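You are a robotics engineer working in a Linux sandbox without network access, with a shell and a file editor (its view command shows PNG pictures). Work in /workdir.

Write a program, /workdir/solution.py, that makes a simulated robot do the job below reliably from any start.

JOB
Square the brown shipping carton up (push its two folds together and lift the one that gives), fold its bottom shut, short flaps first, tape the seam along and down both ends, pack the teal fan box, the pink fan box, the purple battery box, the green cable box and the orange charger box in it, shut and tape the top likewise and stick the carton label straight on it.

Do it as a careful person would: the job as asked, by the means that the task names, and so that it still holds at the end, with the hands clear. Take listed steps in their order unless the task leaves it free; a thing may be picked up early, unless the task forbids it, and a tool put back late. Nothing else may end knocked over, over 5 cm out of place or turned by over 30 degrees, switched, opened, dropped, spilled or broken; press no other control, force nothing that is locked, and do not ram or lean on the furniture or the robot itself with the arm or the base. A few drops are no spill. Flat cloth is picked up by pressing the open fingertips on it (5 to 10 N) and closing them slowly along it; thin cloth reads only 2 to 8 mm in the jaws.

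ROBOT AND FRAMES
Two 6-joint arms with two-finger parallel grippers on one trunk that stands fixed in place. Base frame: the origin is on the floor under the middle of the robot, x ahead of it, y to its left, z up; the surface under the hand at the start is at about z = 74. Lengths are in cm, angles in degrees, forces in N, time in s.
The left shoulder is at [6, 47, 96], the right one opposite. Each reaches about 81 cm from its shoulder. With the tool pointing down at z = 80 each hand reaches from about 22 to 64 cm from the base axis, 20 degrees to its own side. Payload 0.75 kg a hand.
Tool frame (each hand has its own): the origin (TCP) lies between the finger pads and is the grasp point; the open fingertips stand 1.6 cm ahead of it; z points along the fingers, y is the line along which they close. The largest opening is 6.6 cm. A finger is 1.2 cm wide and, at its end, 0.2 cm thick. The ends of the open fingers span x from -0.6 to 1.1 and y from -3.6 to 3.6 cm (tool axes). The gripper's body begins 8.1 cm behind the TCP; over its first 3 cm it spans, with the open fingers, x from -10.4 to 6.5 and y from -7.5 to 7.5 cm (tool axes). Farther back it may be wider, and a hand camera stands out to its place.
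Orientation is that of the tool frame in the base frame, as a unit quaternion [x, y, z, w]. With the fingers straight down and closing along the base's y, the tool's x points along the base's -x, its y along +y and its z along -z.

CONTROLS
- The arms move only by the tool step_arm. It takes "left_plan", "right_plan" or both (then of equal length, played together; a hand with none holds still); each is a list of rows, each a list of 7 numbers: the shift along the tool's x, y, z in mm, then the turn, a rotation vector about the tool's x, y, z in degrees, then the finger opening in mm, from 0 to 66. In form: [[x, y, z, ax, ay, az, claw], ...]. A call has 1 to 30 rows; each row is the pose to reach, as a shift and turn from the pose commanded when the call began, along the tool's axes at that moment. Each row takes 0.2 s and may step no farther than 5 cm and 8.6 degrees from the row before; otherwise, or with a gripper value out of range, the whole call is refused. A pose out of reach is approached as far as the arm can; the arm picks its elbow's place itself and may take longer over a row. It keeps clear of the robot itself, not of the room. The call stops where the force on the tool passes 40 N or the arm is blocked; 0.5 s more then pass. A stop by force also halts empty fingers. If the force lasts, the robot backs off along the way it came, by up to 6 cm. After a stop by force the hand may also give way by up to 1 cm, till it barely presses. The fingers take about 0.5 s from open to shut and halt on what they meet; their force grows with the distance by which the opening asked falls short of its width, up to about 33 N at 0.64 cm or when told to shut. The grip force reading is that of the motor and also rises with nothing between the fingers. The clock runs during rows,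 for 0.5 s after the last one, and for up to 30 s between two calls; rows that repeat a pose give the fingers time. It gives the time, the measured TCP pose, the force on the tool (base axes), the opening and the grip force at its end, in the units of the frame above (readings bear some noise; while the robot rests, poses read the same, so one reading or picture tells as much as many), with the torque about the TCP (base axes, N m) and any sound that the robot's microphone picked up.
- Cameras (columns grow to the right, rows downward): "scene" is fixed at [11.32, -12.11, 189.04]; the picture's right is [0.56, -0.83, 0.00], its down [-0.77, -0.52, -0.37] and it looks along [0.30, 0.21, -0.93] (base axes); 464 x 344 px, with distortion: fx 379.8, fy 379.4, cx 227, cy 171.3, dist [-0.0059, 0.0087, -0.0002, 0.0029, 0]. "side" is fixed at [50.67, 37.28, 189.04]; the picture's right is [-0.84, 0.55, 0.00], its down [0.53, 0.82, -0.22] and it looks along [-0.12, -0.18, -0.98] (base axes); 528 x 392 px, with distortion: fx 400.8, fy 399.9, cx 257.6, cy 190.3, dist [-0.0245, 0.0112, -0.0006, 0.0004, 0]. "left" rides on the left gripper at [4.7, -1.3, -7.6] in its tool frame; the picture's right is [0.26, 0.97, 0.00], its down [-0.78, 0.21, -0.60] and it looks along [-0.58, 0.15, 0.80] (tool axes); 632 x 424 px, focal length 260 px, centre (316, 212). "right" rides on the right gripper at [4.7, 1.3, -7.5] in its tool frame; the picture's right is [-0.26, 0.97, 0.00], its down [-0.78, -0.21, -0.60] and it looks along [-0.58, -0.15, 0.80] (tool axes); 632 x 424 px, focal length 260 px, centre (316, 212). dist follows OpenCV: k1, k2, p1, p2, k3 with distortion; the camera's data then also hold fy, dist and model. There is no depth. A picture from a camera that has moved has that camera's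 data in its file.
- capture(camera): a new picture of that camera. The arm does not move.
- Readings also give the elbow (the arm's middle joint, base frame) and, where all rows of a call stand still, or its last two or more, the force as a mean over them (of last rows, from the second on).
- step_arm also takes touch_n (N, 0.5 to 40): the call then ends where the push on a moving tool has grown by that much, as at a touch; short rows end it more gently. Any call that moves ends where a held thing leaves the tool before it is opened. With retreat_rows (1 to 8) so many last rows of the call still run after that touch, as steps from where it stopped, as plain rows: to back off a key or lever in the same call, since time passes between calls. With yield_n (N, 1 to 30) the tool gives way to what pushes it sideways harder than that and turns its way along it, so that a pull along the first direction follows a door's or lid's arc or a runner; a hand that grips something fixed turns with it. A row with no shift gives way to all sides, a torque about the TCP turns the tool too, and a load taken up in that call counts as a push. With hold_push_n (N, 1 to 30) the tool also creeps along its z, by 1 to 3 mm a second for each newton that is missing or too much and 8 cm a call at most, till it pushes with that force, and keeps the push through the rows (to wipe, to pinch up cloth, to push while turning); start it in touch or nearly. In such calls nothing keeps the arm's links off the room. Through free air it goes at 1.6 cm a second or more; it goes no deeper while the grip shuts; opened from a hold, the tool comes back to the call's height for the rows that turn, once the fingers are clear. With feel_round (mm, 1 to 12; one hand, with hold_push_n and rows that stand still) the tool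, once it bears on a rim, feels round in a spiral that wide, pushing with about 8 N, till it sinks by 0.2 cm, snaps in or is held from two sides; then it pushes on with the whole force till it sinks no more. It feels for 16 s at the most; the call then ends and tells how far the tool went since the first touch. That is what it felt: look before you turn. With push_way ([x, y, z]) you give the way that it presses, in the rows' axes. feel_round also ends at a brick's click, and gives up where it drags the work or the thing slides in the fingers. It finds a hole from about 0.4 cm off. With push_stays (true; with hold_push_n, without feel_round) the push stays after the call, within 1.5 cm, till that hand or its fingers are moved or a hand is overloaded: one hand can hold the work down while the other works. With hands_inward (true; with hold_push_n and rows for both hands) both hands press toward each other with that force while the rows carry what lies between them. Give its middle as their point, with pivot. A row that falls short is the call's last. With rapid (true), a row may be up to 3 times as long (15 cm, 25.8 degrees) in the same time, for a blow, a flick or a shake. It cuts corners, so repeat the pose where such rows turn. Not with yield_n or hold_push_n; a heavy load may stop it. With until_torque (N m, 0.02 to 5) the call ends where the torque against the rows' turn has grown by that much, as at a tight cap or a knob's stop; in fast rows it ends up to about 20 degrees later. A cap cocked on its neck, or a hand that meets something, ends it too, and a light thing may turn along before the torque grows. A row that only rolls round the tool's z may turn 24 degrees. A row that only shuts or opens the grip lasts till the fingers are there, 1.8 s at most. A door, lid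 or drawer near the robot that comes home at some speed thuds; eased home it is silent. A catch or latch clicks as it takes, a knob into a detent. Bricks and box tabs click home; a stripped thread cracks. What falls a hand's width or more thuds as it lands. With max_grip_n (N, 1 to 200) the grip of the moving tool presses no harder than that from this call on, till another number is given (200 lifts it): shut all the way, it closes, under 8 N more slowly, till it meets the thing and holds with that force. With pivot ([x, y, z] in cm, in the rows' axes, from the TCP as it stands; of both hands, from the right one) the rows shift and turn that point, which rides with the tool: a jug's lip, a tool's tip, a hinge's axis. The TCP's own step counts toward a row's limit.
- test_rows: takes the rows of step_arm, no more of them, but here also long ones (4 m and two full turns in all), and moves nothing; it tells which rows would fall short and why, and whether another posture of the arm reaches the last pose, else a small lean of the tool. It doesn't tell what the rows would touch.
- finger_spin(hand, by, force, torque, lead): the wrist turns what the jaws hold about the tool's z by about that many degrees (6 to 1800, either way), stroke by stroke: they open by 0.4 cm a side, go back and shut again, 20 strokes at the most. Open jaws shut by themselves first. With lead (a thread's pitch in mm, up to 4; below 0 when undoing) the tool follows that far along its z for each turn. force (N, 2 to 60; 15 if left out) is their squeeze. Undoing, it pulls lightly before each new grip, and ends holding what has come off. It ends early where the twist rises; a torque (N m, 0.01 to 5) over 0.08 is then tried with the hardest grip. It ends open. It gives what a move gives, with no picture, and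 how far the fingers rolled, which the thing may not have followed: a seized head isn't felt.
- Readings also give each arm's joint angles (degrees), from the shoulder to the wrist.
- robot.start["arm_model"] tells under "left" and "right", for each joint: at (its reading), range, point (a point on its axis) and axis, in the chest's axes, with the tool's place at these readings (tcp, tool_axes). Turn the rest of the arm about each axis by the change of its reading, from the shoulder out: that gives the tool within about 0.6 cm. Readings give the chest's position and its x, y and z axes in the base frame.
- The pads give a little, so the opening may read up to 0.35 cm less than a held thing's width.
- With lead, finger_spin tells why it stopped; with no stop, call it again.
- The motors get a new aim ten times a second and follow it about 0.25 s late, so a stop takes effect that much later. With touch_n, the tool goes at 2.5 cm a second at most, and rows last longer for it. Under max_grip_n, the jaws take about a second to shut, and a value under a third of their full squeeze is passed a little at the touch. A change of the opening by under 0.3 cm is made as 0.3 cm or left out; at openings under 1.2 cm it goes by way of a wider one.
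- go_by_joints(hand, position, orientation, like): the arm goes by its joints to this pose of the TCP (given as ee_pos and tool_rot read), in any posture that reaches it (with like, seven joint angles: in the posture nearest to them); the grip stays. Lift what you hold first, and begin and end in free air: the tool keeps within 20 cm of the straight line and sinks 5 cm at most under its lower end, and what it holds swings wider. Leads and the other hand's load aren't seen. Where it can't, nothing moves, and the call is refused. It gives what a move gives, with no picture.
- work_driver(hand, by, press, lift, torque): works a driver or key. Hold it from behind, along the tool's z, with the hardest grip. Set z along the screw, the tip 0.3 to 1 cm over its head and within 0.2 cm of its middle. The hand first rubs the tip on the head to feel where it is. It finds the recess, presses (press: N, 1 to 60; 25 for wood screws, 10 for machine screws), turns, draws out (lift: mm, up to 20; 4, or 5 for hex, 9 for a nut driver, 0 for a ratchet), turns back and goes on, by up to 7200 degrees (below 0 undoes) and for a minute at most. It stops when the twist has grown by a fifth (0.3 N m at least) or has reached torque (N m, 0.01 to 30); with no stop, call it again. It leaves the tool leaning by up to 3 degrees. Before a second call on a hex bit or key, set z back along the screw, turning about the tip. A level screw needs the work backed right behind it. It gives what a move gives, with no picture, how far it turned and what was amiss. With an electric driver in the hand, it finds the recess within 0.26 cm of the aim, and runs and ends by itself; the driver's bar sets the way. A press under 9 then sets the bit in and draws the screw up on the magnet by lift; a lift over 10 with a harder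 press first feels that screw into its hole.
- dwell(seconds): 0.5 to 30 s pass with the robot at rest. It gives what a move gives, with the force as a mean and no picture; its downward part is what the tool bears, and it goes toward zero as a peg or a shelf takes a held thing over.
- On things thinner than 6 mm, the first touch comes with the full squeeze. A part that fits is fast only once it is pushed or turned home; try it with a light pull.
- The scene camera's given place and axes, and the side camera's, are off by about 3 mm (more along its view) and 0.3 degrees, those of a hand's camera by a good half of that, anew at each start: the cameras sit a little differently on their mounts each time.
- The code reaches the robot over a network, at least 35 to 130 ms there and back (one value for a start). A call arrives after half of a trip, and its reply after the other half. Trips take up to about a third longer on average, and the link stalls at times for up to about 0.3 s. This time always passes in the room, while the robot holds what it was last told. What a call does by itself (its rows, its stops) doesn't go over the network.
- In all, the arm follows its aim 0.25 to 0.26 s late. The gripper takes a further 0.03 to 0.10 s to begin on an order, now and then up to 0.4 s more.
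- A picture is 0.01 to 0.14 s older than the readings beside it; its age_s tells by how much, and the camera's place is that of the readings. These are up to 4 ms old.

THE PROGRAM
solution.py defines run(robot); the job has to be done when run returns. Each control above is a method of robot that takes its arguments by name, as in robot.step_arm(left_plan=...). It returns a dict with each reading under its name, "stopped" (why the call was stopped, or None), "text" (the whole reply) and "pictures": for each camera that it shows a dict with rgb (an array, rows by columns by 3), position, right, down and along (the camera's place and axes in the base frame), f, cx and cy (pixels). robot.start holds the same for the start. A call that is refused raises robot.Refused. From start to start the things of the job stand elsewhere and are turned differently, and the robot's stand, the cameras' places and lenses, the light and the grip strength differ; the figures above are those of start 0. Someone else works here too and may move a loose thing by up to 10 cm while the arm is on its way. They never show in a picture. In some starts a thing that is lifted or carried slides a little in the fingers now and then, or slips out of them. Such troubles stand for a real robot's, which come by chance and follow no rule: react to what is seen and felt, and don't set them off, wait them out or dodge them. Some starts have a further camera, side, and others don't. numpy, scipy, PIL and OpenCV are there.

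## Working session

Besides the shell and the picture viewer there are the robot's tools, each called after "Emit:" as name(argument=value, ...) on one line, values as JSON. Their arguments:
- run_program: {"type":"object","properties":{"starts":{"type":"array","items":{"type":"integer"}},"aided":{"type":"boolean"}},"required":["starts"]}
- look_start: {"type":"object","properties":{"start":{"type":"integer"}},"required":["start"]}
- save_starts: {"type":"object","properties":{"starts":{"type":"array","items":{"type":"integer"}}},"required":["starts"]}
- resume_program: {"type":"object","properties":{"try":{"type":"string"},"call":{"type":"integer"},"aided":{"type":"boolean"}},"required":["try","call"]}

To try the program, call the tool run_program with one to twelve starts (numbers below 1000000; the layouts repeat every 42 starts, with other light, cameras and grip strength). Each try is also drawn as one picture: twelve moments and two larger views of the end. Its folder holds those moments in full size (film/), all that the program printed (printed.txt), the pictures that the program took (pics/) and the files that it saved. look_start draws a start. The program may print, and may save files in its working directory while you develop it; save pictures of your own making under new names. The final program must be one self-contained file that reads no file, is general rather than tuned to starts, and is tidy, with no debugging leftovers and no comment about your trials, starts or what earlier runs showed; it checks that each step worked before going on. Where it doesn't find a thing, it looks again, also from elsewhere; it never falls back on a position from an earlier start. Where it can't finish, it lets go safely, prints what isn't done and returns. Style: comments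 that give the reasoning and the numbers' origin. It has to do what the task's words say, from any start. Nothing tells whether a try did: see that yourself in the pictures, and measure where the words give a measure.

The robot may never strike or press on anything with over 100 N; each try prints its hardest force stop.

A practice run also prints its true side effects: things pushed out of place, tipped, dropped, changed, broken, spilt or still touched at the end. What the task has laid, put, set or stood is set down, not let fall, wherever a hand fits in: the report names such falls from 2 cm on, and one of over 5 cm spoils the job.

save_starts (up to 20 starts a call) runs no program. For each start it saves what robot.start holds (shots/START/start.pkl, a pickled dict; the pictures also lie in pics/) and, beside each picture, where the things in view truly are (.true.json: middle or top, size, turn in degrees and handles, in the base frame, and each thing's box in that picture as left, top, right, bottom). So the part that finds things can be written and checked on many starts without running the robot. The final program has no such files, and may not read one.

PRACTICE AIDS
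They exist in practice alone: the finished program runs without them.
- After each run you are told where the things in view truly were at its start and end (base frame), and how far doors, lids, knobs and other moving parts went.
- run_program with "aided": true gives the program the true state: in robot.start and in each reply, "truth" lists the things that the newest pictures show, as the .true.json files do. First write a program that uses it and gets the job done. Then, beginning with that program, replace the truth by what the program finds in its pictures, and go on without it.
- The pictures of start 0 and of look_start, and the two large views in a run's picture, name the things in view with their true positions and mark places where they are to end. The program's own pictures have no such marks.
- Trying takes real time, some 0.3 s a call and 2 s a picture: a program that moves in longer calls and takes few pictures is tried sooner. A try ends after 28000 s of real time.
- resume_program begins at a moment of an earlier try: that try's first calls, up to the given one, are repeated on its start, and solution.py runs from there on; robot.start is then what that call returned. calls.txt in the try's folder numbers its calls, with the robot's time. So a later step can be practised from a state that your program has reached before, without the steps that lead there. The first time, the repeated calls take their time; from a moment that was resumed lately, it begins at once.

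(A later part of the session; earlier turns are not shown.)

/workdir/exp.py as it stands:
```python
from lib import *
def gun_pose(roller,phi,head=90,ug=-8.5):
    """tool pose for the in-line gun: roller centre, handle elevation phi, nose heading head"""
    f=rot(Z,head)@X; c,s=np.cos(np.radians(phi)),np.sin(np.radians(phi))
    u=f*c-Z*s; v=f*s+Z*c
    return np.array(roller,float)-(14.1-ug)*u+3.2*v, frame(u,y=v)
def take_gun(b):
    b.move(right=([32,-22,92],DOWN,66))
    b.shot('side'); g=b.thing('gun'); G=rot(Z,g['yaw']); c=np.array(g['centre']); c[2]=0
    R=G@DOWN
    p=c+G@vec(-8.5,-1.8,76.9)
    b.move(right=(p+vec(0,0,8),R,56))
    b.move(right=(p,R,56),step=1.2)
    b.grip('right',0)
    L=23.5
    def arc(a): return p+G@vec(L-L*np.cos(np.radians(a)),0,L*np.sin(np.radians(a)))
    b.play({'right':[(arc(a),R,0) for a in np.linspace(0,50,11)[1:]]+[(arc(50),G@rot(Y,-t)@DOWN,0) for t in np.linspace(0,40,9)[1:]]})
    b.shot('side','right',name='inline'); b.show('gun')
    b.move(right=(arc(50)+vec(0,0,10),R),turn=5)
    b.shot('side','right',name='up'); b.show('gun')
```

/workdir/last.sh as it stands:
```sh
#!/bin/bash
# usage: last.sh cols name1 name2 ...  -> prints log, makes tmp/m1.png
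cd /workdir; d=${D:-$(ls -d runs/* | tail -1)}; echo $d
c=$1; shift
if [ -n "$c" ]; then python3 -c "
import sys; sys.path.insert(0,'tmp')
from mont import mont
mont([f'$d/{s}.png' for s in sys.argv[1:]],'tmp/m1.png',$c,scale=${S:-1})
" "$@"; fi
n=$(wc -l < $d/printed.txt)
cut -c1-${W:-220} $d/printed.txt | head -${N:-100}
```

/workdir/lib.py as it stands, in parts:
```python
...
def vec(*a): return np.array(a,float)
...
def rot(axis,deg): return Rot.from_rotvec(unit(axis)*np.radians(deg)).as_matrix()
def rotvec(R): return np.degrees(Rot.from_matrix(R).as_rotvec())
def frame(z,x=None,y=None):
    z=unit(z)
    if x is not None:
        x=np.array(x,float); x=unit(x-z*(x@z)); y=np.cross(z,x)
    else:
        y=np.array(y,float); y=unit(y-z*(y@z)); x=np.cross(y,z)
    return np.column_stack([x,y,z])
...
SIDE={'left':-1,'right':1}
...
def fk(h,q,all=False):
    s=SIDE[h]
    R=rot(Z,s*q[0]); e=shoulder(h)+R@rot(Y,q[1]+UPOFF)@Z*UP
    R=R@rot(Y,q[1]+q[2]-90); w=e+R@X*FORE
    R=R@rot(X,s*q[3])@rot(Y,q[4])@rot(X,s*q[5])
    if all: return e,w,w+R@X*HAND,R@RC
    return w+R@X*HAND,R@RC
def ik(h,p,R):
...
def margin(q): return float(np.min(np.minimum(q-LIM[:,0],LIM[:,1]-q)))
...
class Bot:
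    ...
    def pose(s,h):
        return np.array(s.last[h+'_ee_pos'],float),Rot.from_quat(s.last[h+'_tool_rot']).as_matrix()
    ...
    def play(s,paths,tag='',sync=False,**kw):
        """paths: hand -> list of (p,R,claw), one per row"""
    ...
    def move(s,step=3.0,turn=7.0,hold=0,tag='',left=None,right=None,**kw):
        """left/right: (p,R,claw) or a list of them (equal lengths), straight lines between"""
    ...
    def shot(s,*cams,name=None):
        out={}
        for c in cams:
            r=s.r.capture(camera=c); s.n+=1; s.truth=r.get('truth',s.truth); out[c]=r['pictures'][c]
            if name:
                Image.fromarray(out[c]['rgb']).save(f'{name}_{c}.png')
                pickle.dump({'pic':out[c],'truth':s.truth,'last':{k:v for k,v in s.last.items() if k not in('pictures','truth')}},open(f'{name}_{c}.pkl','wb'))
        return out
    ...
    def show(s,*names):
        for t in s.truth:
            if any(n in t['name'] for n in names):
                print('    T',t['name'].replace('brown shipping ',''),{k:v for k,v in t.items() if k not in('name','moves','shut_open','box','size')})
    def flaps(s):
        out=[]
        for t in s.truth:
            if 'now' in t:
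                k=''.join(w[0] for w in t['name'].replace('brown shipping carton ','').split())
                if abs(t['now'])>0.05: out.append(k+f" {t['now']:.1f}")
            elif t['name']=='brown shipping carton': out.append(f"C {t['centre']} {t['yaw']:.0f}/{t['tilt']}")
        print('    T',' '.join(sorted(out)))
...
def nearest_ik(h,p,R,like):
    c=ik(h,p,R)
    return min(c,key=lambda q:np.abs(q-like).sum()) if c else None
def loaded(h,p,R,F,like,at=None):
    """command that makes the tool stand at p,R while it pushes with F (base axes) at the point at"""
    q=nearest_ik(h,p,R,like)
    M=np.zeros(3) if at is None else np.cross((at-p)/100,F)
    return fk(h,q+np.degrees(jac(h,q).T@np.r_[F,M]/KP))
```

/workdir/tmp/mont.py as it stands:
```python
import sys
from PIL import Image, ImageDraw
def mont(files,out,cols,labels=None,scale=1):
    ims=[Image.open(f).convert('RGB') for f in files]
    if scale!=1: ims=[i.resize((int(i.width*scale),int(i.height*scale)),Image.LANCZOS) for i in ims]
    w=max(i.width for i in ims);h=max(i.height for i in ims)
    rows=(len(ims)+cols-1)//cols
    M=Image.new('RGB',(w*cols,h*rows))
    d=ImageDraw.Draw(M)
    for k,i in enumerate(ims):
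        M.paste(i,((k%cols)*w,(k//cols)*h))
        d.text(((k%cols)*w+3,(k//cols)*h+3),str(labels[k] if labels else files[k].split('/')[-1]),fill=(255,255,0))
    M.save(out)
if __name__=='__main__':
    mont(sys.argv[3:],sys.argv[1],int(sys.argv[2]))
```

```bash
cd /workdir; cat > tmp/t1.py <<'E'
import sys; sys.path.insert(0,'/workdir')
from lib import *
for h in SIDE:
  s=SIDE[h]
  for beta in (35,45,55):
   for cam in (1,-1):
    print(h,'beta',beta,'cam inward' if cam>0 else 'cam outward')
    q=None
    for phi,z in ((-60,85),(-45,85),(-20,92),(0,92),(30,90),(45,88)):
        R=rot(Y,phi)@frame([0,s*np.cos(np.radians(beta)),-np.sin(np.radians(beta))],x=cam*vec(0,s,1))
        p=vec(38,6-s*12.8,z)-1.6*R[:,2]
        c=ik(h,p,R)
        if not c: print('   ',phi,'no'); continue
        print('   ',phi,c[0].round(),round(margin(c[0])),'|',round(margin(c[1])))
E
python3 tmp/t1.py | awk '/beta 45/{p=1} /beta 55|beta 35/{p=0} p'
```

```text
left beta 45 cam inward
    -60 [ 35.  21. 147. 164.  57. -64.] 11 | 31
    -45 [ 31.  15. 143. 148.  40. -41.] 27 | 35
    -20 [ 26.   2. 129.  73.  34.  49.] 49 | 44
    0 [ 22.   8. 118.  57.  51.  75.] 60 | 52
    30 [ 18.  24. 103.  54.  74.  95.] 46 | 31
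    45 [ 17.  33.  96.  56.  84. 102.] 37 | 21
left beta 45 cam outward
    -60 [ 35.  21. 147. 164.  57. 116.] 11 | 31
    -45 [ 31.  15. 143. 148.  40. 139.] 27 | 35
    -20 [  26.    2.  129.   73.   34. -131.] 44 | 49
    0 [  22.    8.  118.   57.   51. -105.] 60 | 52
    30 [ 18.  24. 103.  54.  74. -85.] 46 | 31
    45 [ 17.  33.  96.  56.  84. -78.] 37 | 21
right beta 45 cam inward
    -60 [  53.   27.  129. -175.   45.  -70.] 0 | 43
    -45 [ 50.  23. 126. 171.  29. -49.] 4 | 44
    -20 [ 43.  12. 114.  67.  23.  68.] 58 | 58
    0 [ 38.  18. 103.  56.  43.  91.] 52 | 51
    30 [ 32.  32.  88.  58.  68. 107.] 38 | 37
    45 [ 30.  41.  81.  62.  78. 114.] 29 | 27
right beta 45 cam outward
    -60 [  53.   27.  129. -175.   45.  110.] 0 | 43
    -45 [ 50.  23. 126. 171.  29. 131.] 4 | 47
    -20 [  43.   12.  114.   67.   23. -112.] 58 | 58
    0 [ 38.  18. 103.  56.  43. -89.] 52 | 51
    30 [ 32.  32.  88.  58.  68. -73.] 38 | 37
    45 [ 30.  41.  81.  62.  78. -66.] 29 | 27
```

```bash
cd /workdir; cat >> lib.py <<'E'
def rows_ok(a,b,step,turn):
    return np.linalg.norm(a[0]-b[0])<=step and np.linalg.norm(rotvec(a[1].T@b[1]))<=turn
def swing(b,step=4.0,turn=8.0,tag='swing',hold=0,**goals):
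    """joint-space move; goals: hand -> (q,claw) or list of them"""
    goals={h:(g if isinstance(g,list) else [g]) for h,g in goals.items()}
    cur={h:nearest_ik(h,*b.cmd[h],b.q(h)) for h in goals}
    cur={h:(b.q(h) if q is None else q) for h,q in cur.items()}
    paths={h:[] for h in goals}
    for i in range(max(map(len,goals.values()))):
        nxt={h:g[min(i,len(g)-1)] for h,g in goals.items()}
        n=1
        while True:
            seg={h:[fk(h,cur[h]+(nxt[h][0]-cur[h])*k/n) for k in range(n+1)] for h in goals}
            if all(rows_ok(s[k],s[k+1],step,turn) for s in seg.values() for k in range(n)) and all(np.abs(nxt[h][0]-cur[h]).max()/n<=14 for h in goals): break
            n+=1
        for h in goals: paths[h]+=[(*w,nxt[h][1]) for w in seg[h][1:]]; cur[h]=nxt[h][0]
    for h in paths: paths[h]+=[paths[h][-1]]*hold
    return b.play(paths,tag)
E
cat >> exp.py <<'E'
def clamp_pose(h,mid,yaw,phi,half,beta=40):
    """open fingertips on an end wall, half cm from the point mid"""
    s=SIDE[h]; C=rot(Z,yaw)
    R=C@rot(Y,phi)@frame([0,s*np.cos(np.radians(beta)),-np.sin(np.radians(beta))],x=vec(0,s,1))
    return mid-C@Y*s*half-1.6*R[:,2]-0.8*R[:,0],R
def tumble(b,centre,yaw,grip,to,yaw2,rise,phi0=-40,name='tu'):
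    """quarter turn, near side up. grip: clamp point relative to the centre (carton axes)"""
    C=rot(Z,yaw); mid=centre+C@grip
    up={h:clamp_pose(h,mid+vec(0,0,8),yaw,phi0,18) for h in SIDE}
    swing(b,**{h:(ik(h,*up[h])[0],66) for h in SIDE})
    b.move(**{h:(*clamp_pose(h,mid,yaw,phi0,16),66) for h in SIDE},step=2)
    b.move(**{h:(*clamp_pose(h,mid,yaw,phi0,12.9),66) for h in SIDE},step=0.8)
    def at(c,yw,a,f=7,half=12.8):
        m=c+rot(Z,yw)@rot(Y,a)@grip
        return {h:(*loaded(h,*clamp_pose(h,m,yw,phi0+a,half),rot(Z,yw)@Y*SIDE[h]*f,ik(h,*clamp_pose(h,m,yw,phi0+a,half))[0]),66) for h in SIDE}
    b.move(**at(centre,yaw,0),step=0.5,hold=1)
    b.shot('scene','side',name=name+'0'); b.flaps()
    way=[]
    for t in np.linspace(0,1,19)[1:]:
        a=90*t; c=centre+(to-centre)*t
        c[2]=74+rise(a)+1.5
        way.append(at(c,yaw+(yaw2-yaw)*t,a))
    b.move(**{h:[w[h] for w in way[:9]] for h in SIDE},step=1.5,turn=5)
    b.shot('scene','side',name=name+'1'); b.flaps()
    b.move(**{h:[w[h] for w in way[9:]] for h in SIDE},step=1.5,turn=5)
    b.shot('scene','side',name=name+'2'); b.flaps()
    b.move(**at(to-vec(0,0,0.2),yaw2,90),step=0.5,hold=1)
    b.move(**at(to,yaw2,90,0,13.5),step=0.5)
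    b.move(**at(to,yaw2,90,0,18),step=1.5)
    b.shot('scene','side',name=name+'3'); b.flaps()
E
cat > solution.py <<'E'
import sys
sys.path.insert(0,'/workdir')
from exp import *
def run(robot):
    b=Bot(robot)
    rise=lambda a:14.1*np.sin(np.radians(a))+9.4*np.cos(np.radians(a))
    tumble(b,vec(33.2,0,83.3),5,vec(0,0,2.5),vec(38,4,88.1),0,rise)
    b.show('wall','carton')
E
```

```text
(no output)
```

Emit:
resume_program(try="018_start13", call=73, aided=true)

```text
start 13: the program ran to its end; ended at 111 s after 17 calls; force stops 1, the hardest at 43 N; side effects: set carton back top is still touched; picture: runs/019_start13/film.png
truly, at the start (base frame, cm): brown shipping carton middle [31.7, 21.4, 74.2], turned -85.0 degrees; teal fan box middle [54.3, 35.9, 77.3], turned 176.0 degrees; brown shipping carton inside top [27.3, 21.0, 83.3], turned -85.0 degrees; pink fan box middle [52.5, 50.7, 77.3], turned -108.0 degrees; purple battery box middle [24.6, 47.3, 75.2], turned 79.0 degrees; green cable box middle [35.6, 38.8, 75.2], turned -166.0 degrees; orange charger box middle [32.9, 48.0, 75.7], turned -128.0 degrees; carton label middle [59.6, -34.6, 81.5], turned -96.0 degrees; brown shipping carton back wall middle [33.1, 3.4, 75.2], turned to 178.0 degrees (shut 90.0, open 0.0); brown shipping carton back bottom flap middle [23.5, 2.7, 75.2], turned to 0.0 degrees (shut 90.0, open 0.0); brown shipping carton right wall middle [33.4, -0.1, 74.5], turned to 2.0 degrees (shut 90.0, open 0.0); brown shipping carton right bottom flap middle [24.2, -0.8, 74.5], turned to -0.0 degrees (shut 90.0, open 0.0); brown shipping carton back top flap middle [42.7, 4.2, 75.2], turned to 0.0 degrees (shut 90.0, open 0.0); brown shipping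 carton right top flap middle [42.6, 0.7, 74.5], turned to -0.0 degrees (shut 90.0, open 0.0); brown shipping carton front bottom flap middle [22.1, 20.6, 74.2], turned to 0.0 degrees (shut 90.0, open 0.0); brown shipping carton left wall middle [31.4, 24.9, 74.9], turned to 2.0 degrees (shut 90.0, open 0.0)
truly, at the end (base frame, cm): teal fan box middle [54.7, 35.8, 77.3], turned 177.0 degrees; brown shipping carton inside top [27.9, 4.9, 83.4], turned -83.0 degrees; pink fan box middle [52.5, 50.7, 77.3], turned -108.0 degrees; purple battery box middle [24.6, 47.3, 75.2], turned 79.0 degrees; green cable box middle [35.6, 38.8, 75.2], turned -166.0 degrees; orange charger box middle [32.9, 48.0, 75.7], turned -128.0 degrees; carton label middle [59.6, -34.6, 81.5], turned -96.0 degrees; brown shipping carton back top flap middle [43.7, -7.3, 85.6], turned to 2.2 degrees (shut 90.0, open 0.0); brown shipping carton right top flap middle [44.0, -12.9, 79.7], turned to -1.2 degrees (shut 90.0, open 0.0); brown shipping carton back wall middle [34.1, -8.5, 85.7], turned to 141.7 degrees (shut 90.0, open 0.0); brown shipping carton right wall middle [34.9, -14.1, 79.8], turned to 38.3 degrees (shut 90.0, open 0.0); brown shipping carton left top flap middle [40.7, 12.2, 80.1], turned to 0.0 degrees (shut 90.0, open 0.0); red tape gun middle [39.1, -28.4, 76.9], turned 11.0 degrees; brown shipping carton left wall middle [31.6, 11.0, 80.1], turned to 38.3 degrees (shut 90.0, open 0.0); brown shipping carton back bottom flap middle [24.6, -9.8, 85.7], turned to 0.0 degrees (shut 90.0, open 0.0); brown shipping carton right bottom flap middle [25.7, -15.3, 79.8], turned to -0.0 degrees (shut 90.0, open 0.0)
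truly, parts that move: brown shipping carton back wall turns from 90 (shut) to 0 (open) degrees: 178 at the start, 83.8 to 178 on the way, 141.7 at the end; brown shipping carton back bottom flap turns from 90 (shut) to 0 (open) degrees: 0 at the start, 0 to 0 on the way, 0 at the end; brown shipping carton right wall turns from 90 (shut) to 0 (open) degrees: 2 at the start, 2 to 96.2 on the way, 38.3 at the end; brown shipping carton right bottom flap turns from 90 (shut) to 0 (open) degrees: -0 at the start, -0 to -0 on the way, -0 at the end; brown shipping carton back top flap turns from 90 (shut) to 0 (open) degrees: 0 at the start, 0 to 8.8 on the way, 2.2 at the end; brown shipping carton right top flap turns from 90 (shut) to 0 (open) degrees: -0 at the start, -1.2 to -0 on the way, -1.2 at the end; brown shipping carton front bottom flap turns from 90 (shut) to 0 (open) degrees: 0 at the start, 0 to 0 on the way, 0 at the end; brown shipping carton left wall turns from 90 (shut) to 0 (open) degrees: 2 at the start, 2 to 96.2 on the way, 38.3 at the end
] F[-2 4 -2] op 6.6/0 R p[33.6 -14.1 86.7] e[0.3 -0.6 0.2] r[-0 -0 -1] F[-2 -3 1] op 6.6/0
    T C [33.2, 1.5, 74.2] -85/0 bw 95.9 lbf -1.4 lw 84.1 rw 84.1
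#7  L p[35.9 15.7 94.8] e[-0.2 0.1 0.2] r[-0 -0 -0] F[-4 2 -1] op 6.6/0 R p[36.9 -11.4 95.0] e[-0.2 -0.2 0.4] r[0 -1 0] F[-4 -1 1] op 6.6/0
    T C [33.2, 1.5, 74.2] -85/0 bw 99.3 lbf -1.4 lw 80.7 rw 80.7
#10  L p[39.9 17.1 90.4] e[-0.3 -0.0 0.2] r[-0 -1 -0] F[-4 2 1] op 6.6/0 R p[40.7 -8.9 94.5] e[0.9 0.3 4.3] r[5 -4 -0] F[-6 -5 28] op 6.3/0
    T C [33.2, 1.5, 74.5] -85/4 btf 8.8 bw 95.5 lbf -1.4 lw 84.5 rtf -0.1 rw 84.5
#13  L p[39.9 17.1 88.7] e[-0.2 -0.1 0.2] r[-0 -0 -0] F[-4 2 1] op 6.6/0 R p[40.7 -8.4 94.5] e[0.8 0.7 6.0] r[7 -5 0] F[-8 -6 38] op 6.2/0
#14  L p[40.4 18.1 88.6] e[-0.4 -1.2 0.2] r[-1 -0 -1] F[-0 -0 0] op 6.6/0 R p[40.7 -8.5 94.8] e[-0.1 2.7 6.4] r[8 -5 2] F[-2 -1 4] op 6.6/0 STOP
    {'stopped in row 4 (right hand)': 'the force on the tool passed its limit at 43 N (the readings are from after the stop); the'}
#15  L p[40.8 23.4 87.8] e[0.0 -0.3 -0.6] r[-0 0 -0] F[5 -0 -3] op 6.6/0 R p[41.1 -15.7 88.9] e[0.3 0.0 0.5] r[0 -1 -0] F[1 1 2] op 6.6/0
    T C [32.3, 5.5, 74.2] -83/0 btf 2.2 bw 141.7 lw 38.3 rtf -1.2 rw 38.3
    T carton {'centre': [32.3, 5.5, 74.2], 'yaw': -83.0, 'tilt': 0, 'foot_top_z': [74.0, 74.4]}
    T carton inside {'top': [27.9, 4.9, 83.4], 'yaw': -83.0}
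    T carton label {'centre': [59.6, -34.6, 81.5], 'yaw': -96.0, 'tilt': 0, 'foot_top_z': [81.4, 81.6]}
    T carton back top flap {'centre': [43.7, -7.3, 85.6], 'handles': [[47.4, -6.8, 85.4]], 'axis': [-0.13, 0.99, 0.0], 'pivot': [39.2, -7.9, 85.7], 'now': 2.2}
    T carton right top flap {'centre': [44.0, -12.9, 79.7], 'handles': [[47.7, -12.5, 79.7]], 'axis': [0.1, -0.78, 0.62], 'pivot': [39.5, -13.4, 79.8], 'now': -1.2}
    T carton back wall {'centre': [34.1, -8.5, 85.7], 'axis': [-0.99, -0.13, 0.0], 'pivot': [35.8, -20.9, 85.5], 'now': 141.7}
    T carton right wall {'centre': [34.9, -14.1, 79.8], 'axis': [-0.99, -0.13, 0.0], 'pivot': [33.9, -6.9, 74.3], 'now': 38.3}
    T carton left top flap {'centre': [40.7, 12.2, 80.1], 'handles': [[44.4, 12.7, 80.1]], 'axis': [-0.1, 0.78, -0.62], 'pivot': [36.2, 11.6, 80.1], 'now': 0.0}
    T carton left wall {'centre': [31.6, 11.0, 80.1], 'axis': [-0.99, -0.13, 0.0], 'pivot': [32.5, 3.9, 85.6], 'now': 38.3}
    T carton back bottom flap {'centre': [24.6, -9.8, 85.7], 'handles': [[21.4, -14.3, 85.7]], 'axis': [0.13, -0.99, 0.0], 'pivot': [29.1, -9.2, 85.7], 'now': 0.0}
```

```bash
cd /workdir; N=22 S=0.8 ./last.sh 4 tu0_side tu1_side tu2_side tu3_side tu0_scene tu1_scene tu2_scene tu3_scene
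```

```text
runs/019_start13
#1 swing L p[31.4 19.7 94.2] e[0.2 0.0 0.1] r[0 -1 -0] F[4 -2 -2] op 6.6/0 R p[34.8 -19.9 94.2] e[0.1 -0.2 0.1] r[0 -0 0] F[5 1 -2] op 6.6/0
#2  L p[31.4 18.0 86.3] e[0.0 0.3 0.2] r[0 -0 0] F[-2 1 2] op 6.6/0 R p[34.7 -17.9 86.9] e[0.2 -0.2 0.8] r[0 -0 -0] F[-0 -1 3] op 6.6/0
#3  L p[31.7 14.7 86.3] e[0.0 0.2 0.2] r[-0 -0 -0] F[-2 3 1] op 6.6/0 R p[34.3 -14.9 86.7] e[0.1 -0.3 0.5] r[0 -0 -0] F[-2 -3 2] op 6.6/0
#4  L p[31.3 14.1 86.4] e[0.1 0.5 -0.2] r[1 0 0] F[-2 4 -2] op 6.6/0 R p[33.6 -14.1 86.7] e[0.3 -0.6 0.2] r[-0 -0 -1] F[-2 -3 1] op 6.6/0
    T C [33.2, 1.5, 74.2] -85/0 bw 95.9 lbf -1.4 lw 84.1 rw 84.1
#7  L p[35.9 15.7 94.8] e[-0.2 0.1 0.2] r[-0 -0 -0] F[-4 2 -1] op 6.6/0 R p[36.9 -11.4 95.0] e[-0.2 -0.2 0.4] r[0 -1 0] F[-4 -1 1] op 6.6/0
    T C [33.2, 1.5, 74.2] -85/0 bw 99.3 lbf -1.4 lw 80.7 rw 80.7
#10  L p[39.9 17.1 90.4] e[-0.3 -0.0 0.2] r[-0 -1 -0] F[-4 2 1] op 6.6/0 R p[40.7 -8.9 94.5] e[0.9 0.3 4.3] r[5 -4 -0] F[-6 -5 28] op 6.3/0
    T C [33.2, 1.5, 74.5] -85/4 btf 8.8 bw 95.5 lbf -1.4 lw 84.5 rtf -0.1 rw 84.5
#13  L p[39.9 17.1 88.7] e[-0.2 -0.1 0.2] r[-0 -0 -0] F[-4 2 1] op 6.6/0 R p[40.7 -8.4 94.5] e[0.8 0.7 6.0] r[7 -5 0] F[-8 -6 38] op 6.2/0
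#14  L p[40.4 18.1 88.6] e[-0.4 -1.2 0.2] r[-1 -0 -1] F[-0 -0 0] op 6.6/0 R p[40.7 -8.5 94.8] e[-0.1 2.7 6.4] r[8 -5 2] F[-2 -1 4] op 6.6/0 STOP
    {'stopped in row 4 (right hand)': 'the force on the tool passed its limit at 43 N (the readings are from after the stop); the'}
#15  L p[40.8 23.4 87.8] e[0.0 -0.3 -0.6] r[-0 0 -0] F[5 -0 -3] op 6.6/0 R p[41.1 -15.7 88.9] e[0.3 0.0 0.5] r[0 -1 -0] F[1 1 2] op 6.6/0
    T C [32.3, 5.5, 74.2] -83/0 btf 2.2 bw 141.7 lw 38.3 rtf -1.2 rw 38.3
    T carton {'centre': [32.3, 5.5, 74.2], 'yaw': -83.0, 'tilt': 0, 'foot_top_z': [74.0, 74.4]}
    T carton inside {'top': [27.9, 4.9, 83.4], 'yaw': -83.0}
    T carton label {'centre': [59.6, -34.6, 81.5], 'yaw': -96.0, 'tilt': 0, 'foot_top_z': [81.4, 81.6]}
    T carton back top flap {'centre': [43.7, -7.3, 85.6], 'handles': [[47.4, -6.8, 85.4]], 'axis': [-0.13, 0.99, 0.0], 'pivot': [39.2, -7.9, 85.7], 'now': 2.2}
    T carton right top flap {'centre': [44.0, -12.9, 79.7], 'handles': [[47.7, -12.5, 79.7]], 'axis': [0.1, -0.78, 0.62], 'pivot': [39.5, -13.4, 79.8], 'now': -1.2}
    T carton back wall {'centre': [34.1, -8.5, 85.7], 'axis': [-0.99, -0.13, 0.0], 'pivot': [35.8, -20.9, 85.5], 'now': 141.7}
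    T carton right wall {'centre': [34.9, -14.1, 79.8], 'axis': [-0.99, -0.13, 0.0], 'pivot': [33.9, -6.9, 74.3], 'now': 38.3}
    T carton left top flap {'centre': [40.7, 12.2, 80.1], 'handles': [[44.4, 12.7, 80.1]], 'axis': [-0.1, 0.78, -0.62], 'pivot': [36.2, 11.6, 80.1], 'now': 0.0}
```

View /workdir/tmp/m1.png

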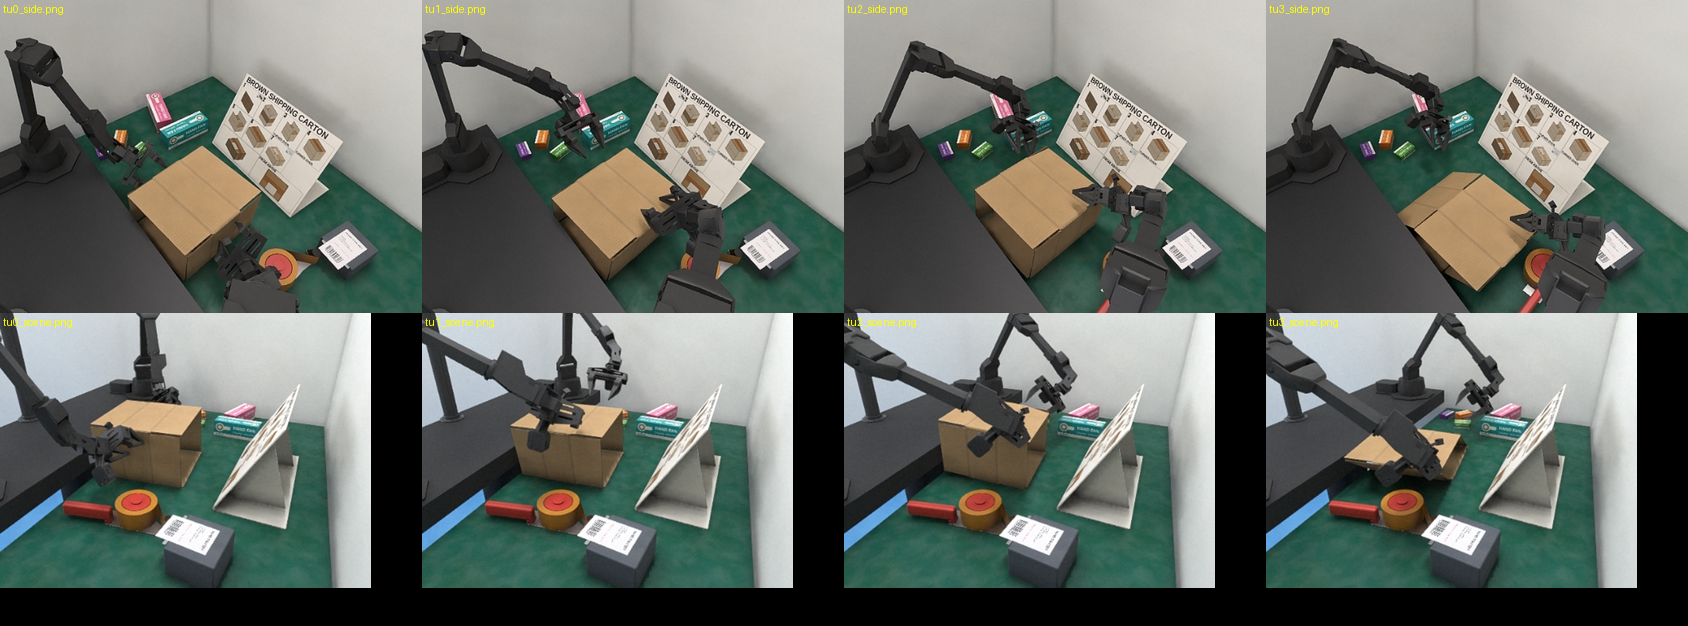

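```bash
cd /workdir; python3 - <<'E'
s=open('exp.py').read()
s=s.replace("""    b.move(**at(centre,yaw,0),step=0.5,hold=1)
""","""    b.move(**at(centre,yaw,0,10,11.8),step=0.5,hold=1)
    tip={h:b.pose(h)[0]+b.pose(h)[1]@vec(0.8,0,1.6) for h in SIDE}
    half=(tip['left']-tip['right'])@C@Y/2; centre=centre+C@Y*(((tip['left']+tip['right'])/2-mid)@C@Y); print('half',half,centre)
    at0=at; at=lambda c,yw,a,f=10,d=0: at0(c,yw,a,f,half+d)
""").replace("0,13.5)","0,0.7)").replace("90,0,18)","90,0,5)")
open('exp.py','w').write(s)
E
```

```text
(no output)
```

Emit:
resume_program(try="018_start13", call=73, aided=true)

```text
start 13: the program ran to its end; ended at 111 s after 17 calls; force stops 0; side effects: set carton back top is still touched; picture: runs/020_start13/film.png
truly, at the start (base frame, cm): brown shipping carton middle [31.7, 21.4, 74.2], turned -85.0 degrees; teal fan box middle [54.3, 35.9, 77.3], turned 176.0 degrees; brown shipping carton inside top [27.3, 21.0, 83.3], turned -85.0 degrees; pink fan box middle [52.5, 50.7, 77.3], turned -108.0 degrees; purple battery box middle [24.6, 47.3, 75.2], turned 79.0 degrees; green cable box middle [35.6, 38.8, 75.2], turned -166.0 degrees; orange charger box middle [32.9, 48.0, 75.7], turned -128.0 degrees; carton label middle [59.6, -34.6, 81.5], turned -96.0 degrees; brown shipping carton back wall middle [33.1, 3.4, 75.2], turned to 178.0 degrees (shut 90.0, open 0.0); brown shipping carton back bottom flap middle [23.5, 2.7, 75.2], turned to 0.0 degrees (shut 90.0, open 0.0); brown shipping carton right wall middle [33.4, -0.1, 74.5], turned to 2.0 degrees (shut 90.0, open 0.0); brown shipping carton right bottom flap middle [24.2, -0.8, 74.5], turned to -0.0 degrees (shut 90.0,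 open 0.0); brown shipping carton back top flap middle [42.7, 4.2, 75.2], turned to 0.0 degrees (shut 90.0, open 0.0); brown shipping carton right top flap middle [42.6, 0.7, 74.5], turned to -0.0 degrees (shut 90.0, open 0.0); brown shipping carton front bottom flap middle [22.1, 20.6, 74.2], turned to 0.0 degrees (shut 90.0, open 0.0); brown shipping carton left wall middle [31.4, 24.9, 74.9], turned to 2.0 degrees (shut 90.0, open 0.0)
truly, at the end (base frame, cm): teal fan box middle [54.7, 35.8, 77.3], turned 177.0 degrees; brown shipping carton inside top [27.8, 3.4, 83.4], turned -84.0 degrees; pink fan box middle [52.5, 50.7, 77.3], turned -108.0 degrees; purple battery box middle [24.6, 47.3, 75.2], turned 79.0 degrees; green cable box middle [35.6, 38.8, 75.2], turned -166.0 degrees; orange charger box middle [32.9, 48.0, 75.7], turned -128.0 degrees; carton label middle [59.6, -34.6, 81.5], turned -96.0 degrees; brown shipping carton back top flap middle [43.4, -9.7, 84.5], turned to 5.8 degrees (shut 90.0, open 0.0); brown shipping carton right top flap middle [43.6, -15.1, 79.3], turned to -3.2 degrees (shut 90.0, open 0.0); brown shipping carton back wall middle [33.8, -10.8, 84.9], turned to 145.1 degrees (shut 90.0, open 0.0); brown shipping carton right wall middle [34.5, -16.0, 79.4], turned to 34.9 degrees (shut 90.0, open 0.0); brown shipping carton left top flap middle [40.8, 10.1, 79.8], turned to 0.1 degrees (shut 90.0, open 0.0); red tape gun middle [39.1, -28.4, 76.9], turned 11.0 degrees; brown shipping carton back bottom flap middle [24.2, -11.9, 84.8], turned to 0.2 degrees (shut 90.0, open 0.0); brown shipping carton left wall middle [31.6, 9.1, 79.7], turned to 34.9 degrees (shut 90.0, open 0.0); brown shipping carton right bottom flap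 middle [25.3, -17.0, 79.3], turned to -0.1 degrees (shut 90.0, open 0.0)
truly, parts that move: brown shipping carton back wall turns from 90 (shut) to 0 (open) degrees: 178 at the start, 88.8 to 178 on the way, 145.1 at the end; brown shipping carton back bottom flap turns from 90 (shut) to 0 (open) degrees: 0 at the start, 0 to 0.2 on the way, 0.2 at the end; brown shipping carton right wall turns from 90 (shut) to 0 (open) degrees: 2 at the start, 2 to 91.2 on the way, 34.9 at the end; brown shipping carton right bottom flap turns from 90 (shut) to 0 (open) degrees: -0 at the start, -0.1 to -0 on the way, -0.1 at the end; brown shipping carton back top flap turns from 90 (shut) to 0 (open) degrees: 0 at the start, 0 to 19.1 on the way, 5.8 at the end; brown shipping carton right top flap turns from 90 (shut) to 0 (open) degrees: -0 at the start, -7.2 to -0 on the way, -3.2 at the end; brown shipping carton front bottom flap turns from 90 (shut) to 0 (open) degrees: 0 at the start, 0 to 0 on the way, 0 at the end; brown shipping carton left wall turns from 90 (shut) to 0 (open) degrees: 2 at the start, 2 to 91.2 on the way, 34.9 at the end
2] F[-4 14 1] op 6.6/0 R p[34.4 -14.0 86.7] e[1.5 -1.9 0.1] r[-1 -1 -3] F[-2 -13 2] op 6.6/0
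half 12.246531968850427 [33.2  -0.03 83.3 ]
    T C [33.7, 0.2, 74.2] -84/0 bw 88.8 lbf -1.4 lw 91.2 rw 91.2
#7  L p[35.5 14.7 94.9] e[-0.3 0.1 0.1] r[0 -0 -0] F[-4 3 -1] op 6.6/0 R p[36.4 -10.4 95.2] e[-0.2 -0.2 0.5] r[0 -1 -0] F[-4 -1 1] op 6.6/0
    T C [33.9, -2.3, 74.2] -85/0 btf 0.1 bw 99.2 lbf -1.4 lw 80.8 rw 80.8
#10  L p[39.5 15.9 90.5] e[-0.3 -0.1 0.2] r[-0 -1 -0] F[-4 2 1] op 6.6/0 R p[40.2 -7.8 94.1] e[0.7 0.2 3.8] r[5 -5 0] F[-5 -4 25] op 6.4/0
    T C [33.9, -2.3, 74.5] -85/4 btf 18.7 bw 95.0 lbf -1.4 lw 85.0 rtf -0.1 rw 85.0
#13  L p[39.6 15.9 88.8] e[-0.2 -0.1 0.2] r[0 0 -1] F[-4 2 1] op 6.6/0 R p[40.2 -7.4 94.1] e[0.7 0.7 5.4] r[6 -6 1] F[-8 -6 34] op 6.4/0
#14  L p[41.0 18.5 88.5] e[0.2 -0.2 0.1] r[-0 -0 -0] F[2 -1 1] op 6.6/0 R p[43.0 -11.8 91.6] e[2.1 -1.1 3.2] r[4 -4 -2] F[2 -3 12] op 6.5/0
#15  L p[41.0 22.8 87.8] e[0.2 -0.2 -0.5] r[-0 1 0] F[5 -1 -2] op 6.6/0 R p[40.9 -14.9 87.9] e[0.1 0.1 -0.4] r[0 1 -0] F[5 2 -3] op 6.6/0
    T bbf 0.2 btf 5.8 bw 145.1 ltf 0.1 lw 34.9 rbf -0.1 rtf -3.2 rw 34.9
    T carton inside {'top': [27.8, 3.4, 83.4], 'yaw': -84.0}
    T carton label {'centre': [59.6, -34.6, 81.5], 'yaw': -96.0, 'tilt': 0, 'foot_top_z': [81.4, 81.6]}
    T carton back top flap {'centre': [43.4, -9.7, 84.5], 'handles': [[47.1, -9.3, 84.2]], 'axis': [-0.11, 0.99, 0.0], 'pivot': [38.9, -10.2, 85.0], 'now': 5.8}
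    T carton right top flap {'centre': [43.6, -15.1, 79.3], 'handles': [[47.4, -14.8, 79.1]], 'axis': [0.09, -0.82, 0.57], 'pivot': [39.1, -15.5, 79.4], 'now': -3.2}
    T carton back wall {'centre': [33.8, -10.8, 84.9], 'axis': [-0.99, -0.11, -0.01], 'pivot': [35.2, -23.2, 84.7], 'now': 145.1}
    T carton right wall {'centre': [34.5, -16.0, 79.4], 'axis': [-0.99, -0.11, -0.01], 'pivot': [33.7, -8.6, 74.4], 'now': 34.9}
    T carton left top flap {'centre': [40.8, 10.1, 79.8], 'handles': [[44.5, 10.5, 79.8]], 'axis': [-0.09, 0.82, -0.57], 'pivot': [36.3, 9.6, 79.8], 'now': 0.1}
    T carton back bottom flap {'centre': [24.2, -11.9, 84.8], 'handles': [[21.0, -16.3, 84.8]], 'axis': [0.11, -0.99, 0.0], 'pivot': [28.8, -11.4, 84.9], 'now': 0.2}
    T carton left wall {'centre': [31.6, 9.1, 79.7], 'axis': [-0.99, -0.11, -0.01], 'pivot': [32.4, 1.6, 84.7], 'now': 34.9}
    T carton right bottom flap {'centre': [25.3, -17.0, 79.3], 'handles': [[21.3, -15.1, 77.6]], 'axis': [-0.09, 0.82, -0.57], 'pivot': [29.8, -16.5, 79.4], 'now': -0.1}
```

```bash
cd /workdir; N=17 S=0.7 ./last.sh 4 tu0_side tu1_side tu2_side tu3_side tu0_scene tu1_scene tu2_scene tu3_scene
```

```text
runs/020_start13
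#1 swing L p[31.4 19.7 94.2] e[0.2 0.0 0.1] r[0 -1 -0] F[4 -2 -2] op 6.6/0 R p[34.8 -19.9 94.2] e[0.1 -0.2 0.1] r[0 -0 0] F[5 1 -2] op 6.6/0
#2  L p[31.4 18.0 86.3] e[0.0 0.3 0.2] r[0 -0 0] F[-2 1 2] op 6.6/0 R p[34.7 -17.9 86.9] e[0.2 -0.2 0.8] r[0 -0 -0] F[-0 -1 3] op 6.6/0
#3  L p[31.7 14.7 86.3] e[0.0 0.2 0.2] r[-0 -0 -0] F[-2 3 1] op 6.6/0 R p[34.3 -14.9 86.7] e[0.1 -0.3 0.5] r[0 -0 -0] F[-2 -3 2] op 6.6/0
#4  L p[31.9 13.9 86.1] e[1.0 1.7 -0.6] r[2 0 2] F[-4 14 1] op 6.6/0 R p[34.4 -14.0 86.7] e[1.5 -1.9 0.1] r[-1 -1 -3] F[-2 -13 2] op 6.6/0
half 12.246531968850427 [33.2  -0.03 83.3 ]
    T C [33.7, 0.2, 74.2] -84/0 bw 88.8 lbf -1.4 lw 91.2 rw 91.2
#7  L p[35.5 14.7 94.9] e[-0.3 0.1 0.1] r[0 -0 -0] F[-4 3 -1] op 6.6/0 R p[36.4 -10.4 95.2] e[-0.2 -0.2 0.5] r[0 -1 -0] F[-4 -1 1] op 6.6/0
    T C [33.9, -2.3, 74.2] -85/0 btf 0.1 bw 99.2 lbf -1.4 lw 80.8 rw 80.8
#10  L p[39.5 15.9 90.5] e[-0.3 -0.1 0.2] r[-0 -1 -0] F[-4 2 1] op 6.6/0 R p[40.2 -7.8 94.1] e[0.7 0.2 3.8] r[5 -5 0] F[-5 -4 25] op 6.4/0
    T C [33.9, -2.3, 74.5] -85/4 btf 18.7 bw 95.0 lbf -1.4 lw 85.0 rtf -0.1 rw 85.0
#13  L p[39.6 15.9 88.8] e[-0.2 -0.1 0.2] r[0 0 -1] F[-4 2 1] op 6.6/0 R p[40.2 -7.4 94.1] e[0.7 0.7 5.4] r[6 -6 1] F[-8 -6 34] op 6.4/0
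#14  L p[41.0 18.5 88.5] e[0.2 -0.2 0.1] r[-0 -0 -0] F[2 -1 1] op 6.6/0 R p[43.0 -11.8 91.6] e[2.1 -1.1 3.2] r[4 -4 -2] F[2 -3 12] op 6.5/0
#15  L p[41.0 22.8 87.8] e[0.2 -0.2 -0.5] r[-0 1 0] F[5 -1 -2] op 6.6/0 R p[40.9 -14.9 87.9] e[0.1 0.1 -0.4] r[0 1 -0] F[5 2 -3] op 6.6/0
    T bbf 0.2 btf 5.8 bw 145.1 ltf 0.1 lw 34.9 rbf -0.1 rtf -3.2 rw 34.9
    T carton inside {'top': [27.8, 3.4, 83.4], 'yaw': -84.0}
    T carton label {'centre': [59.6, -34.6, 81.5], 'yaw': -96.0, 'tilt': 0, 'foot_top_z': [81.4, 81.6]}
    T carton back top flap {'centre': [43.4, -9.7, 84.5], 'handles': [[47.1, -9.3, 84.2]], 'axis': [-0.11, 0.99, 0.0], 'pivot': [38.9, -10.2, 85.0], 'now': 5.8}
```

View /workdir/tmp/m1.png

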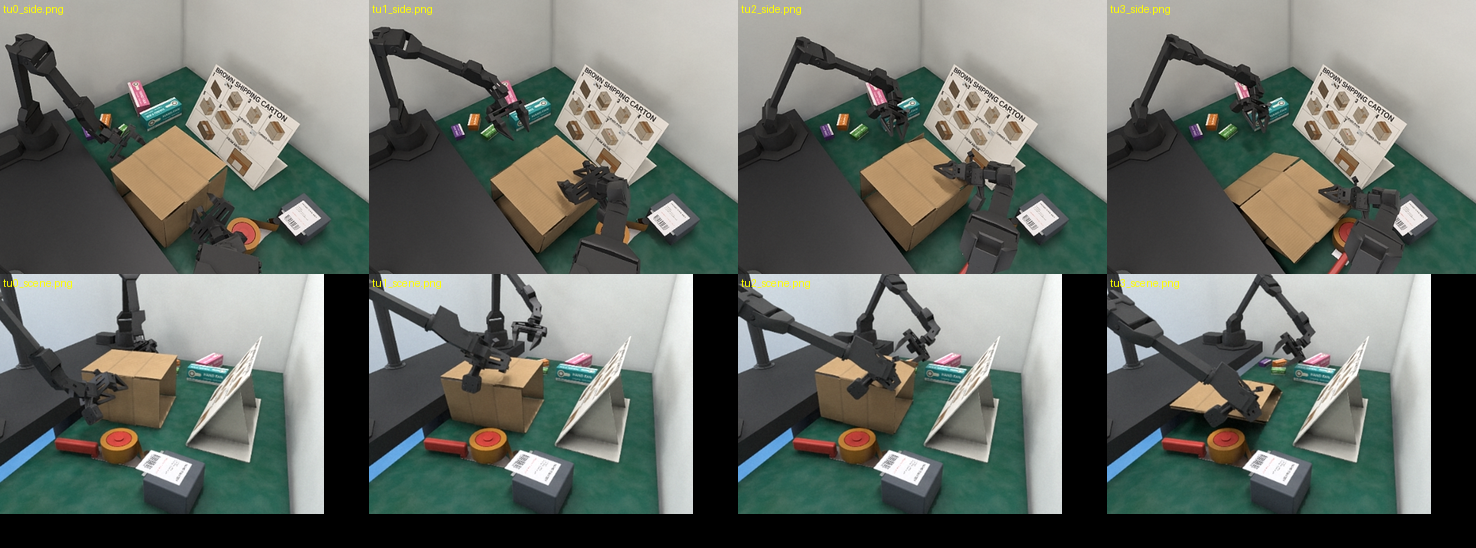

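```bash
cd /workdir; python3 - <<'E'
s=open('exp.py').read()
a=s.index("    way=[]\n"); b=s.index("    b.move(**at(to-vec(0,0,0.2)")
s=s[:a]+'''    b.move(**at(centre+vec(0,0,3),yaw,0),step=0.7); b.shot('scene','side',name=name+'1'); b.flaps()
    b.move(**at(vec(to[0],to[1],centre[2]+3),yaw2,0),step=1); b.shot('scene'); b.flaps()
    for a0 in (0,30,60):
        way=[at(vec(to[0],to[1],74+rise(a)+2),yaw2,a) for a in np.linspace(a0,a0+30,7)[1:]]
        b.move(**{h:[w[h] for w in way] for h in SIDE},step=1.5,turn=5)
        b.shot('scene','side',name=name+f'_{a0}'); b.flaps()
'''+s[b:]
open('exp.py','w').write(s)
E
sed -i "s/    b.show('wall','carton')//" solution.py
```

```text
(no output)
```

Emit:
resume_program(try="018_start13", call=73, aided=true)

```text
start 13: the program ran to its end; ended at 116 s after 25 calls; force stops 0; side effects: set carton back top is still touched; picture: runs/021_start13/film.png
truly, at the start (base frame, cm): brown shipping carton middle [31.7, 21.4, 74.2], turned -85.0 degrees; teal fan box middle [54.3, 35.9, 77.3], turned 176.0 degrees; brown shipping carton inside top [27.3, 21.0, 83.3], turned -85.0 degrees; pink fan box middle [52.5, 50.7, 77.3], turned -108.0 degrees; purple battery box middle [24.6, 47.3, 75.2], turned 79.0 degrees; green cable box middle [35.6, 38.8, 75.2], turned -166.0 degrees; orange charger box middle [32.9, 48.0, 75.7], turned -128.0 degrees; carton label middle [59.6, -34.6, 81.5], turned -96.0 degrees; brown shipping carton back wall middle [33.1, 3.4, 75.2], turned to 178.0 degrees (shut 90.0, open 0.0); brown shipping carton back bottom flap middle [23.5, 2.7, 75.2], turned to 0.0 degrees (shut 90.0, open 0.0); brown shipping carton right wall middle [33.4, -0.1, 74.5], turned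 to 2.0 degrees (shut 90.0, open 0.0); brown shipping carton right bottom flap middle [24.2, -0.8, 74.5], turned to -0.0 degrees (shut 90.0, open 0.0); brown shipping carton back top flap middle [42.7, 4.2, 75.2], turned to 0.0 degrees (shut 90.0, open 0.0); brown shipping carton right top flap middle [42.6, 0.7, 74.5], turned to -0.0 degrees (shut 90.0, open 0.0); brown shipping carton front bottom flap middle [22.1, 20.6, 74.2], turned to 0.0 degrees (shut 90.0, open 0.0); brown shipping carton left wall middle [31.4, 24.9, 74.9], turned to 2.0 degrees (shut 90.0, open 0.0)
truly, at the end (base frame, cm): brown shipping carton middle [33.0, 1.6, 74.2], turned -81.0 degrees; teal fan box middle [54.7, 35.8, 77.3], turned 177.0 degrees; brown shipping carton inside top [28.6, 1.0, 83.3], turned -81.0 degrees; pink fan box middle [52.5, 50.7, 77.3], turned -108.0 degrees; purple battery box middle [24.6, 47.3, 75.2], turned 79.0 degrees; green cable box middle [35.6, 38.8, 75.2], turned -166.0 degrees; orange charger box middle [32.9, 48.0, 75.7], turned -128.0 degrees; carton label middle [59.6, -34.6, 81.5], turned -96.0 degrees; brown shipping carton back top flap middle [44.7, -11.2, 85.0], turned to 3.1 degrees (shut 90.0, open 0.0); brown shipping carton back wall middle [35.2, -12.7, 85.3], turned to 143.5 degrees (shut 90.0, open 0.0); brown shipping carton right top flap middle [45.1, -16.6, 79.5], turned to -1.5 degrees (shut 90.0, open 0.0); brown shipping carton right wall middle [36.0, -18.0, 79.6], turned to 36.5 degrees (shut 90.0, open 0.0); brown shipping carton left top flap middle [41.3, 8.4, 79.9], turned to -0.8 degrees (shut 90.0, open 0.0); brown shipping carton back bottom flap middle [25.6, -14.1, 85.2], turned to 0.3 degrees (shut 90.0, open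 0.0); red tape gun middle [39.1, -28.4, 76.9], turned 11.0 degrees; brown shipping carton right bottom flap middle [26.8, -19.4, 79.6], turned to -0.1 degrees (shut 90.0, open 0.0)
truly, parts that move: brown shipping carton back wall turns from 90 (shut) to 0 (open) degrees: 178 at the start, 60.5 to 178 on the way, 143.5 at the end; brown shipping carton back bottom flap turns from 90 (shut) to 0 (open) degrees: 0 at the start, 0 to 0.3 on the way, 0.3 at the end; brown shipping carton right wall turns from 90 (shut) to 0 (open) degrees: 2 at the start, 2 to 119.5 on the way, 36.5 at the end; brown shipping carton right bottom flap turns from 90 (shut) to 0 (open) degrees: -0 at the start, -0.1 to -0 on the way, -0.1 at the end; brown shipping carton back top flap turns from 90 (shut) to 0 (open) degrees: 0 at the start, 0 to 15 on the way, 3.1 at the end; brown shipping carton right top flap turns from 90 (shut) to 0 (open) degrees: -0 at the start, -3.7 to -0 on the way, -1.5 at the end; brown shipping carton front bottom flap turns from 90 (shut) to 0 (open) degrees: 0 at the start, 0 to 0 on the way, 0 at the end; brown shipping carton left wall turns from 90 (shut) to 0 (open) degrees: 2 at the start, 2 to 119.5 on the way, 36.5 at the end
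#1 swing L p[31.4 19.7 94.2] e[0.2 0.0 0.1] r[0 -1 -0] F[4 -2 -2] op 6.6/0 R p[34.8 -19.9 94.2] e[0.1 -0.2 0.1] r[0 -0 0] F[5 1 -2] op 6.6/0
#2  L p[31.4 18.0 86.3] e[0.0 0.3 0.2] r[0 -0 0] F[-2 1 2] op 6.6/0 R p[34.7 -17.9 86.9] e[0.2 -0.2 0.8] r[0 -0 -0] F[-0 -1 3] op 6.6/0
#3  L p[31.7 14.7 86.3] e[0.0 0.2 0.2] r[-0 -0 -0] F[-2 3 1] op 6.6/0 R p[34.3 -14.9 86.7] e[0.1 -0.3 0.5] r[0 -0 -0] F[-2 -3 2] op 6.6/0
#4  L p[31.9 13.9 86.1] e[1.0 1.7 -0.6] r[2 0 2] F[-4 14 1] op 6.6/0 R p[34.4 -14.0 86.7] e[1.5 -1.9 0.1] r[-1 -1 -3] F[-2 -13 2] op 6.6/0
half 12.246531968850427 [33.2  -0.03 83.3 ]
    T C [33.7, 0.2, 74.2] -84/0 bw 88.8 lbf -1.4 lw 91.2 rw 91.2
#7  L p[31.6 13.9 88.7] e[0.7 1.2 -1.0] r[2 0 1] F[-0 9 -5] op 6.6/0 R p[33.9 -14.0 88.9] e[1.0 -1.5 -0.7] r[-1 -0 -2] F[1 -9 -3] op 6.6/0
    T C [33.8, 0.1, 74.2] -85/0 bw 88.4 lbf -1.4 lw 91.6 rw 91.6
#10  L p[36.7 16.9 89.7] e[0.1 0.5 0.2] r[0 1 1] F[-2 4 1] op 6.6/0 R p[36.6 -8.9 90.2] e[0.3 -0.6 0.5] r[-0 -1 -0] F[-2 -5 2] op 6.6/0
    T C [36.5, 1.4, 77.3] -99/14 bw 60.5 lbf -1.4 lw 119.5 rw 119.5
#12  L p[37.7 16.4 94.2] e[-0.3 0.1 0.1] r[-0 -0 -0] F[-2 2 -1] op 6.6/0 R p[37.4 -8.5 94.3] e[-0.3 -0.1 0.2] r[0 -0 0] F[-2 -2 -0] op 6.6/0
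    T C [34.7, 0.6, 74.2] -91/0 bbf 0.1 btf 0.1 bw 93.7 lbf -1.4 lw 86.3 rw 86.3
#15  L p[38.9 16.1 95.2] e[-0.3 -0.0 0.2] r[-0 -1 -0] F[-4 1 1] op 6.6/0 R p[38.6 -8.4 95.4] e[-0.2 -0.3 0.3] r[0 -1 -0] F[-4 -2 0] op 6.6/0
    T C [34.7, 0.6, 74.2] -91/0 bbf 0.1 btf 0.1 bw 99.5 lbf -1.4 lw 80.5 rw 80.5
#18  L p[39.6 16.0 91.0] e[-0.1 -0.0 0.2] r[-0 -1 -0] F[-4 1 2] op 6.6/0 R p[40.8 -8.5 94.1] e[1.4 -0.4 3.2] r[4 -5 -1] F[-4 -5 22] op 6.6/0
    T C [34.7, 0.6, 74.5] -91/4 bbf 0.1 btf 13.1 bw 99.9 lbf -1.4 lw 80.1 rtf -0.1 rw 80.1
#21  L p[39.8 15.9 89.0] e[-0.1 -0.1 0.4] r[-0 -1 -0] F[-1 1 2] op 6.6/0 R p[41.2 -8.2 94.1] e[1.7 -0.1 5.4] r[6 -7 -0] F[-7 -8 34] op 6.5/0
#22  L p[41.0 18.5 88.6] e[0.2 -0.2 0.2] r[-0 -1 -0] F[2 -0 1] op 6.6/0 R p[43.1 -11.3 93.1] e[2.3 -0.7 4.7] r[5 -5 -2] F[-1 -8 29] op 6.4/0
#23  L p[41.0 22.8 87.8] e[0.2 -0.2 -0.6] r[-0 1 -0] F[6 -2 -3] op 6.6/0 R p[40.9 -14.8 88.5] e[0.1 0.1 0.1] r[0 -0 -0] F[3 1 -1] op 6.6/0
    T C [33.0, 1.6, 74.2] -81/0 bbf 0.3 btf 3.1 bw 143.5 ltf -0.8 rbf -0.1 rtf -1.5 rw 36.5
```

```bash
cd /workdir; N=0 S=0.7 ./last.sh 4 tu1_side tu_0_side tu_30_side tu3_side tu1_scene tu_0_scene tu_30_scene tu3_scene
```

```text
runs/021_start13
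```

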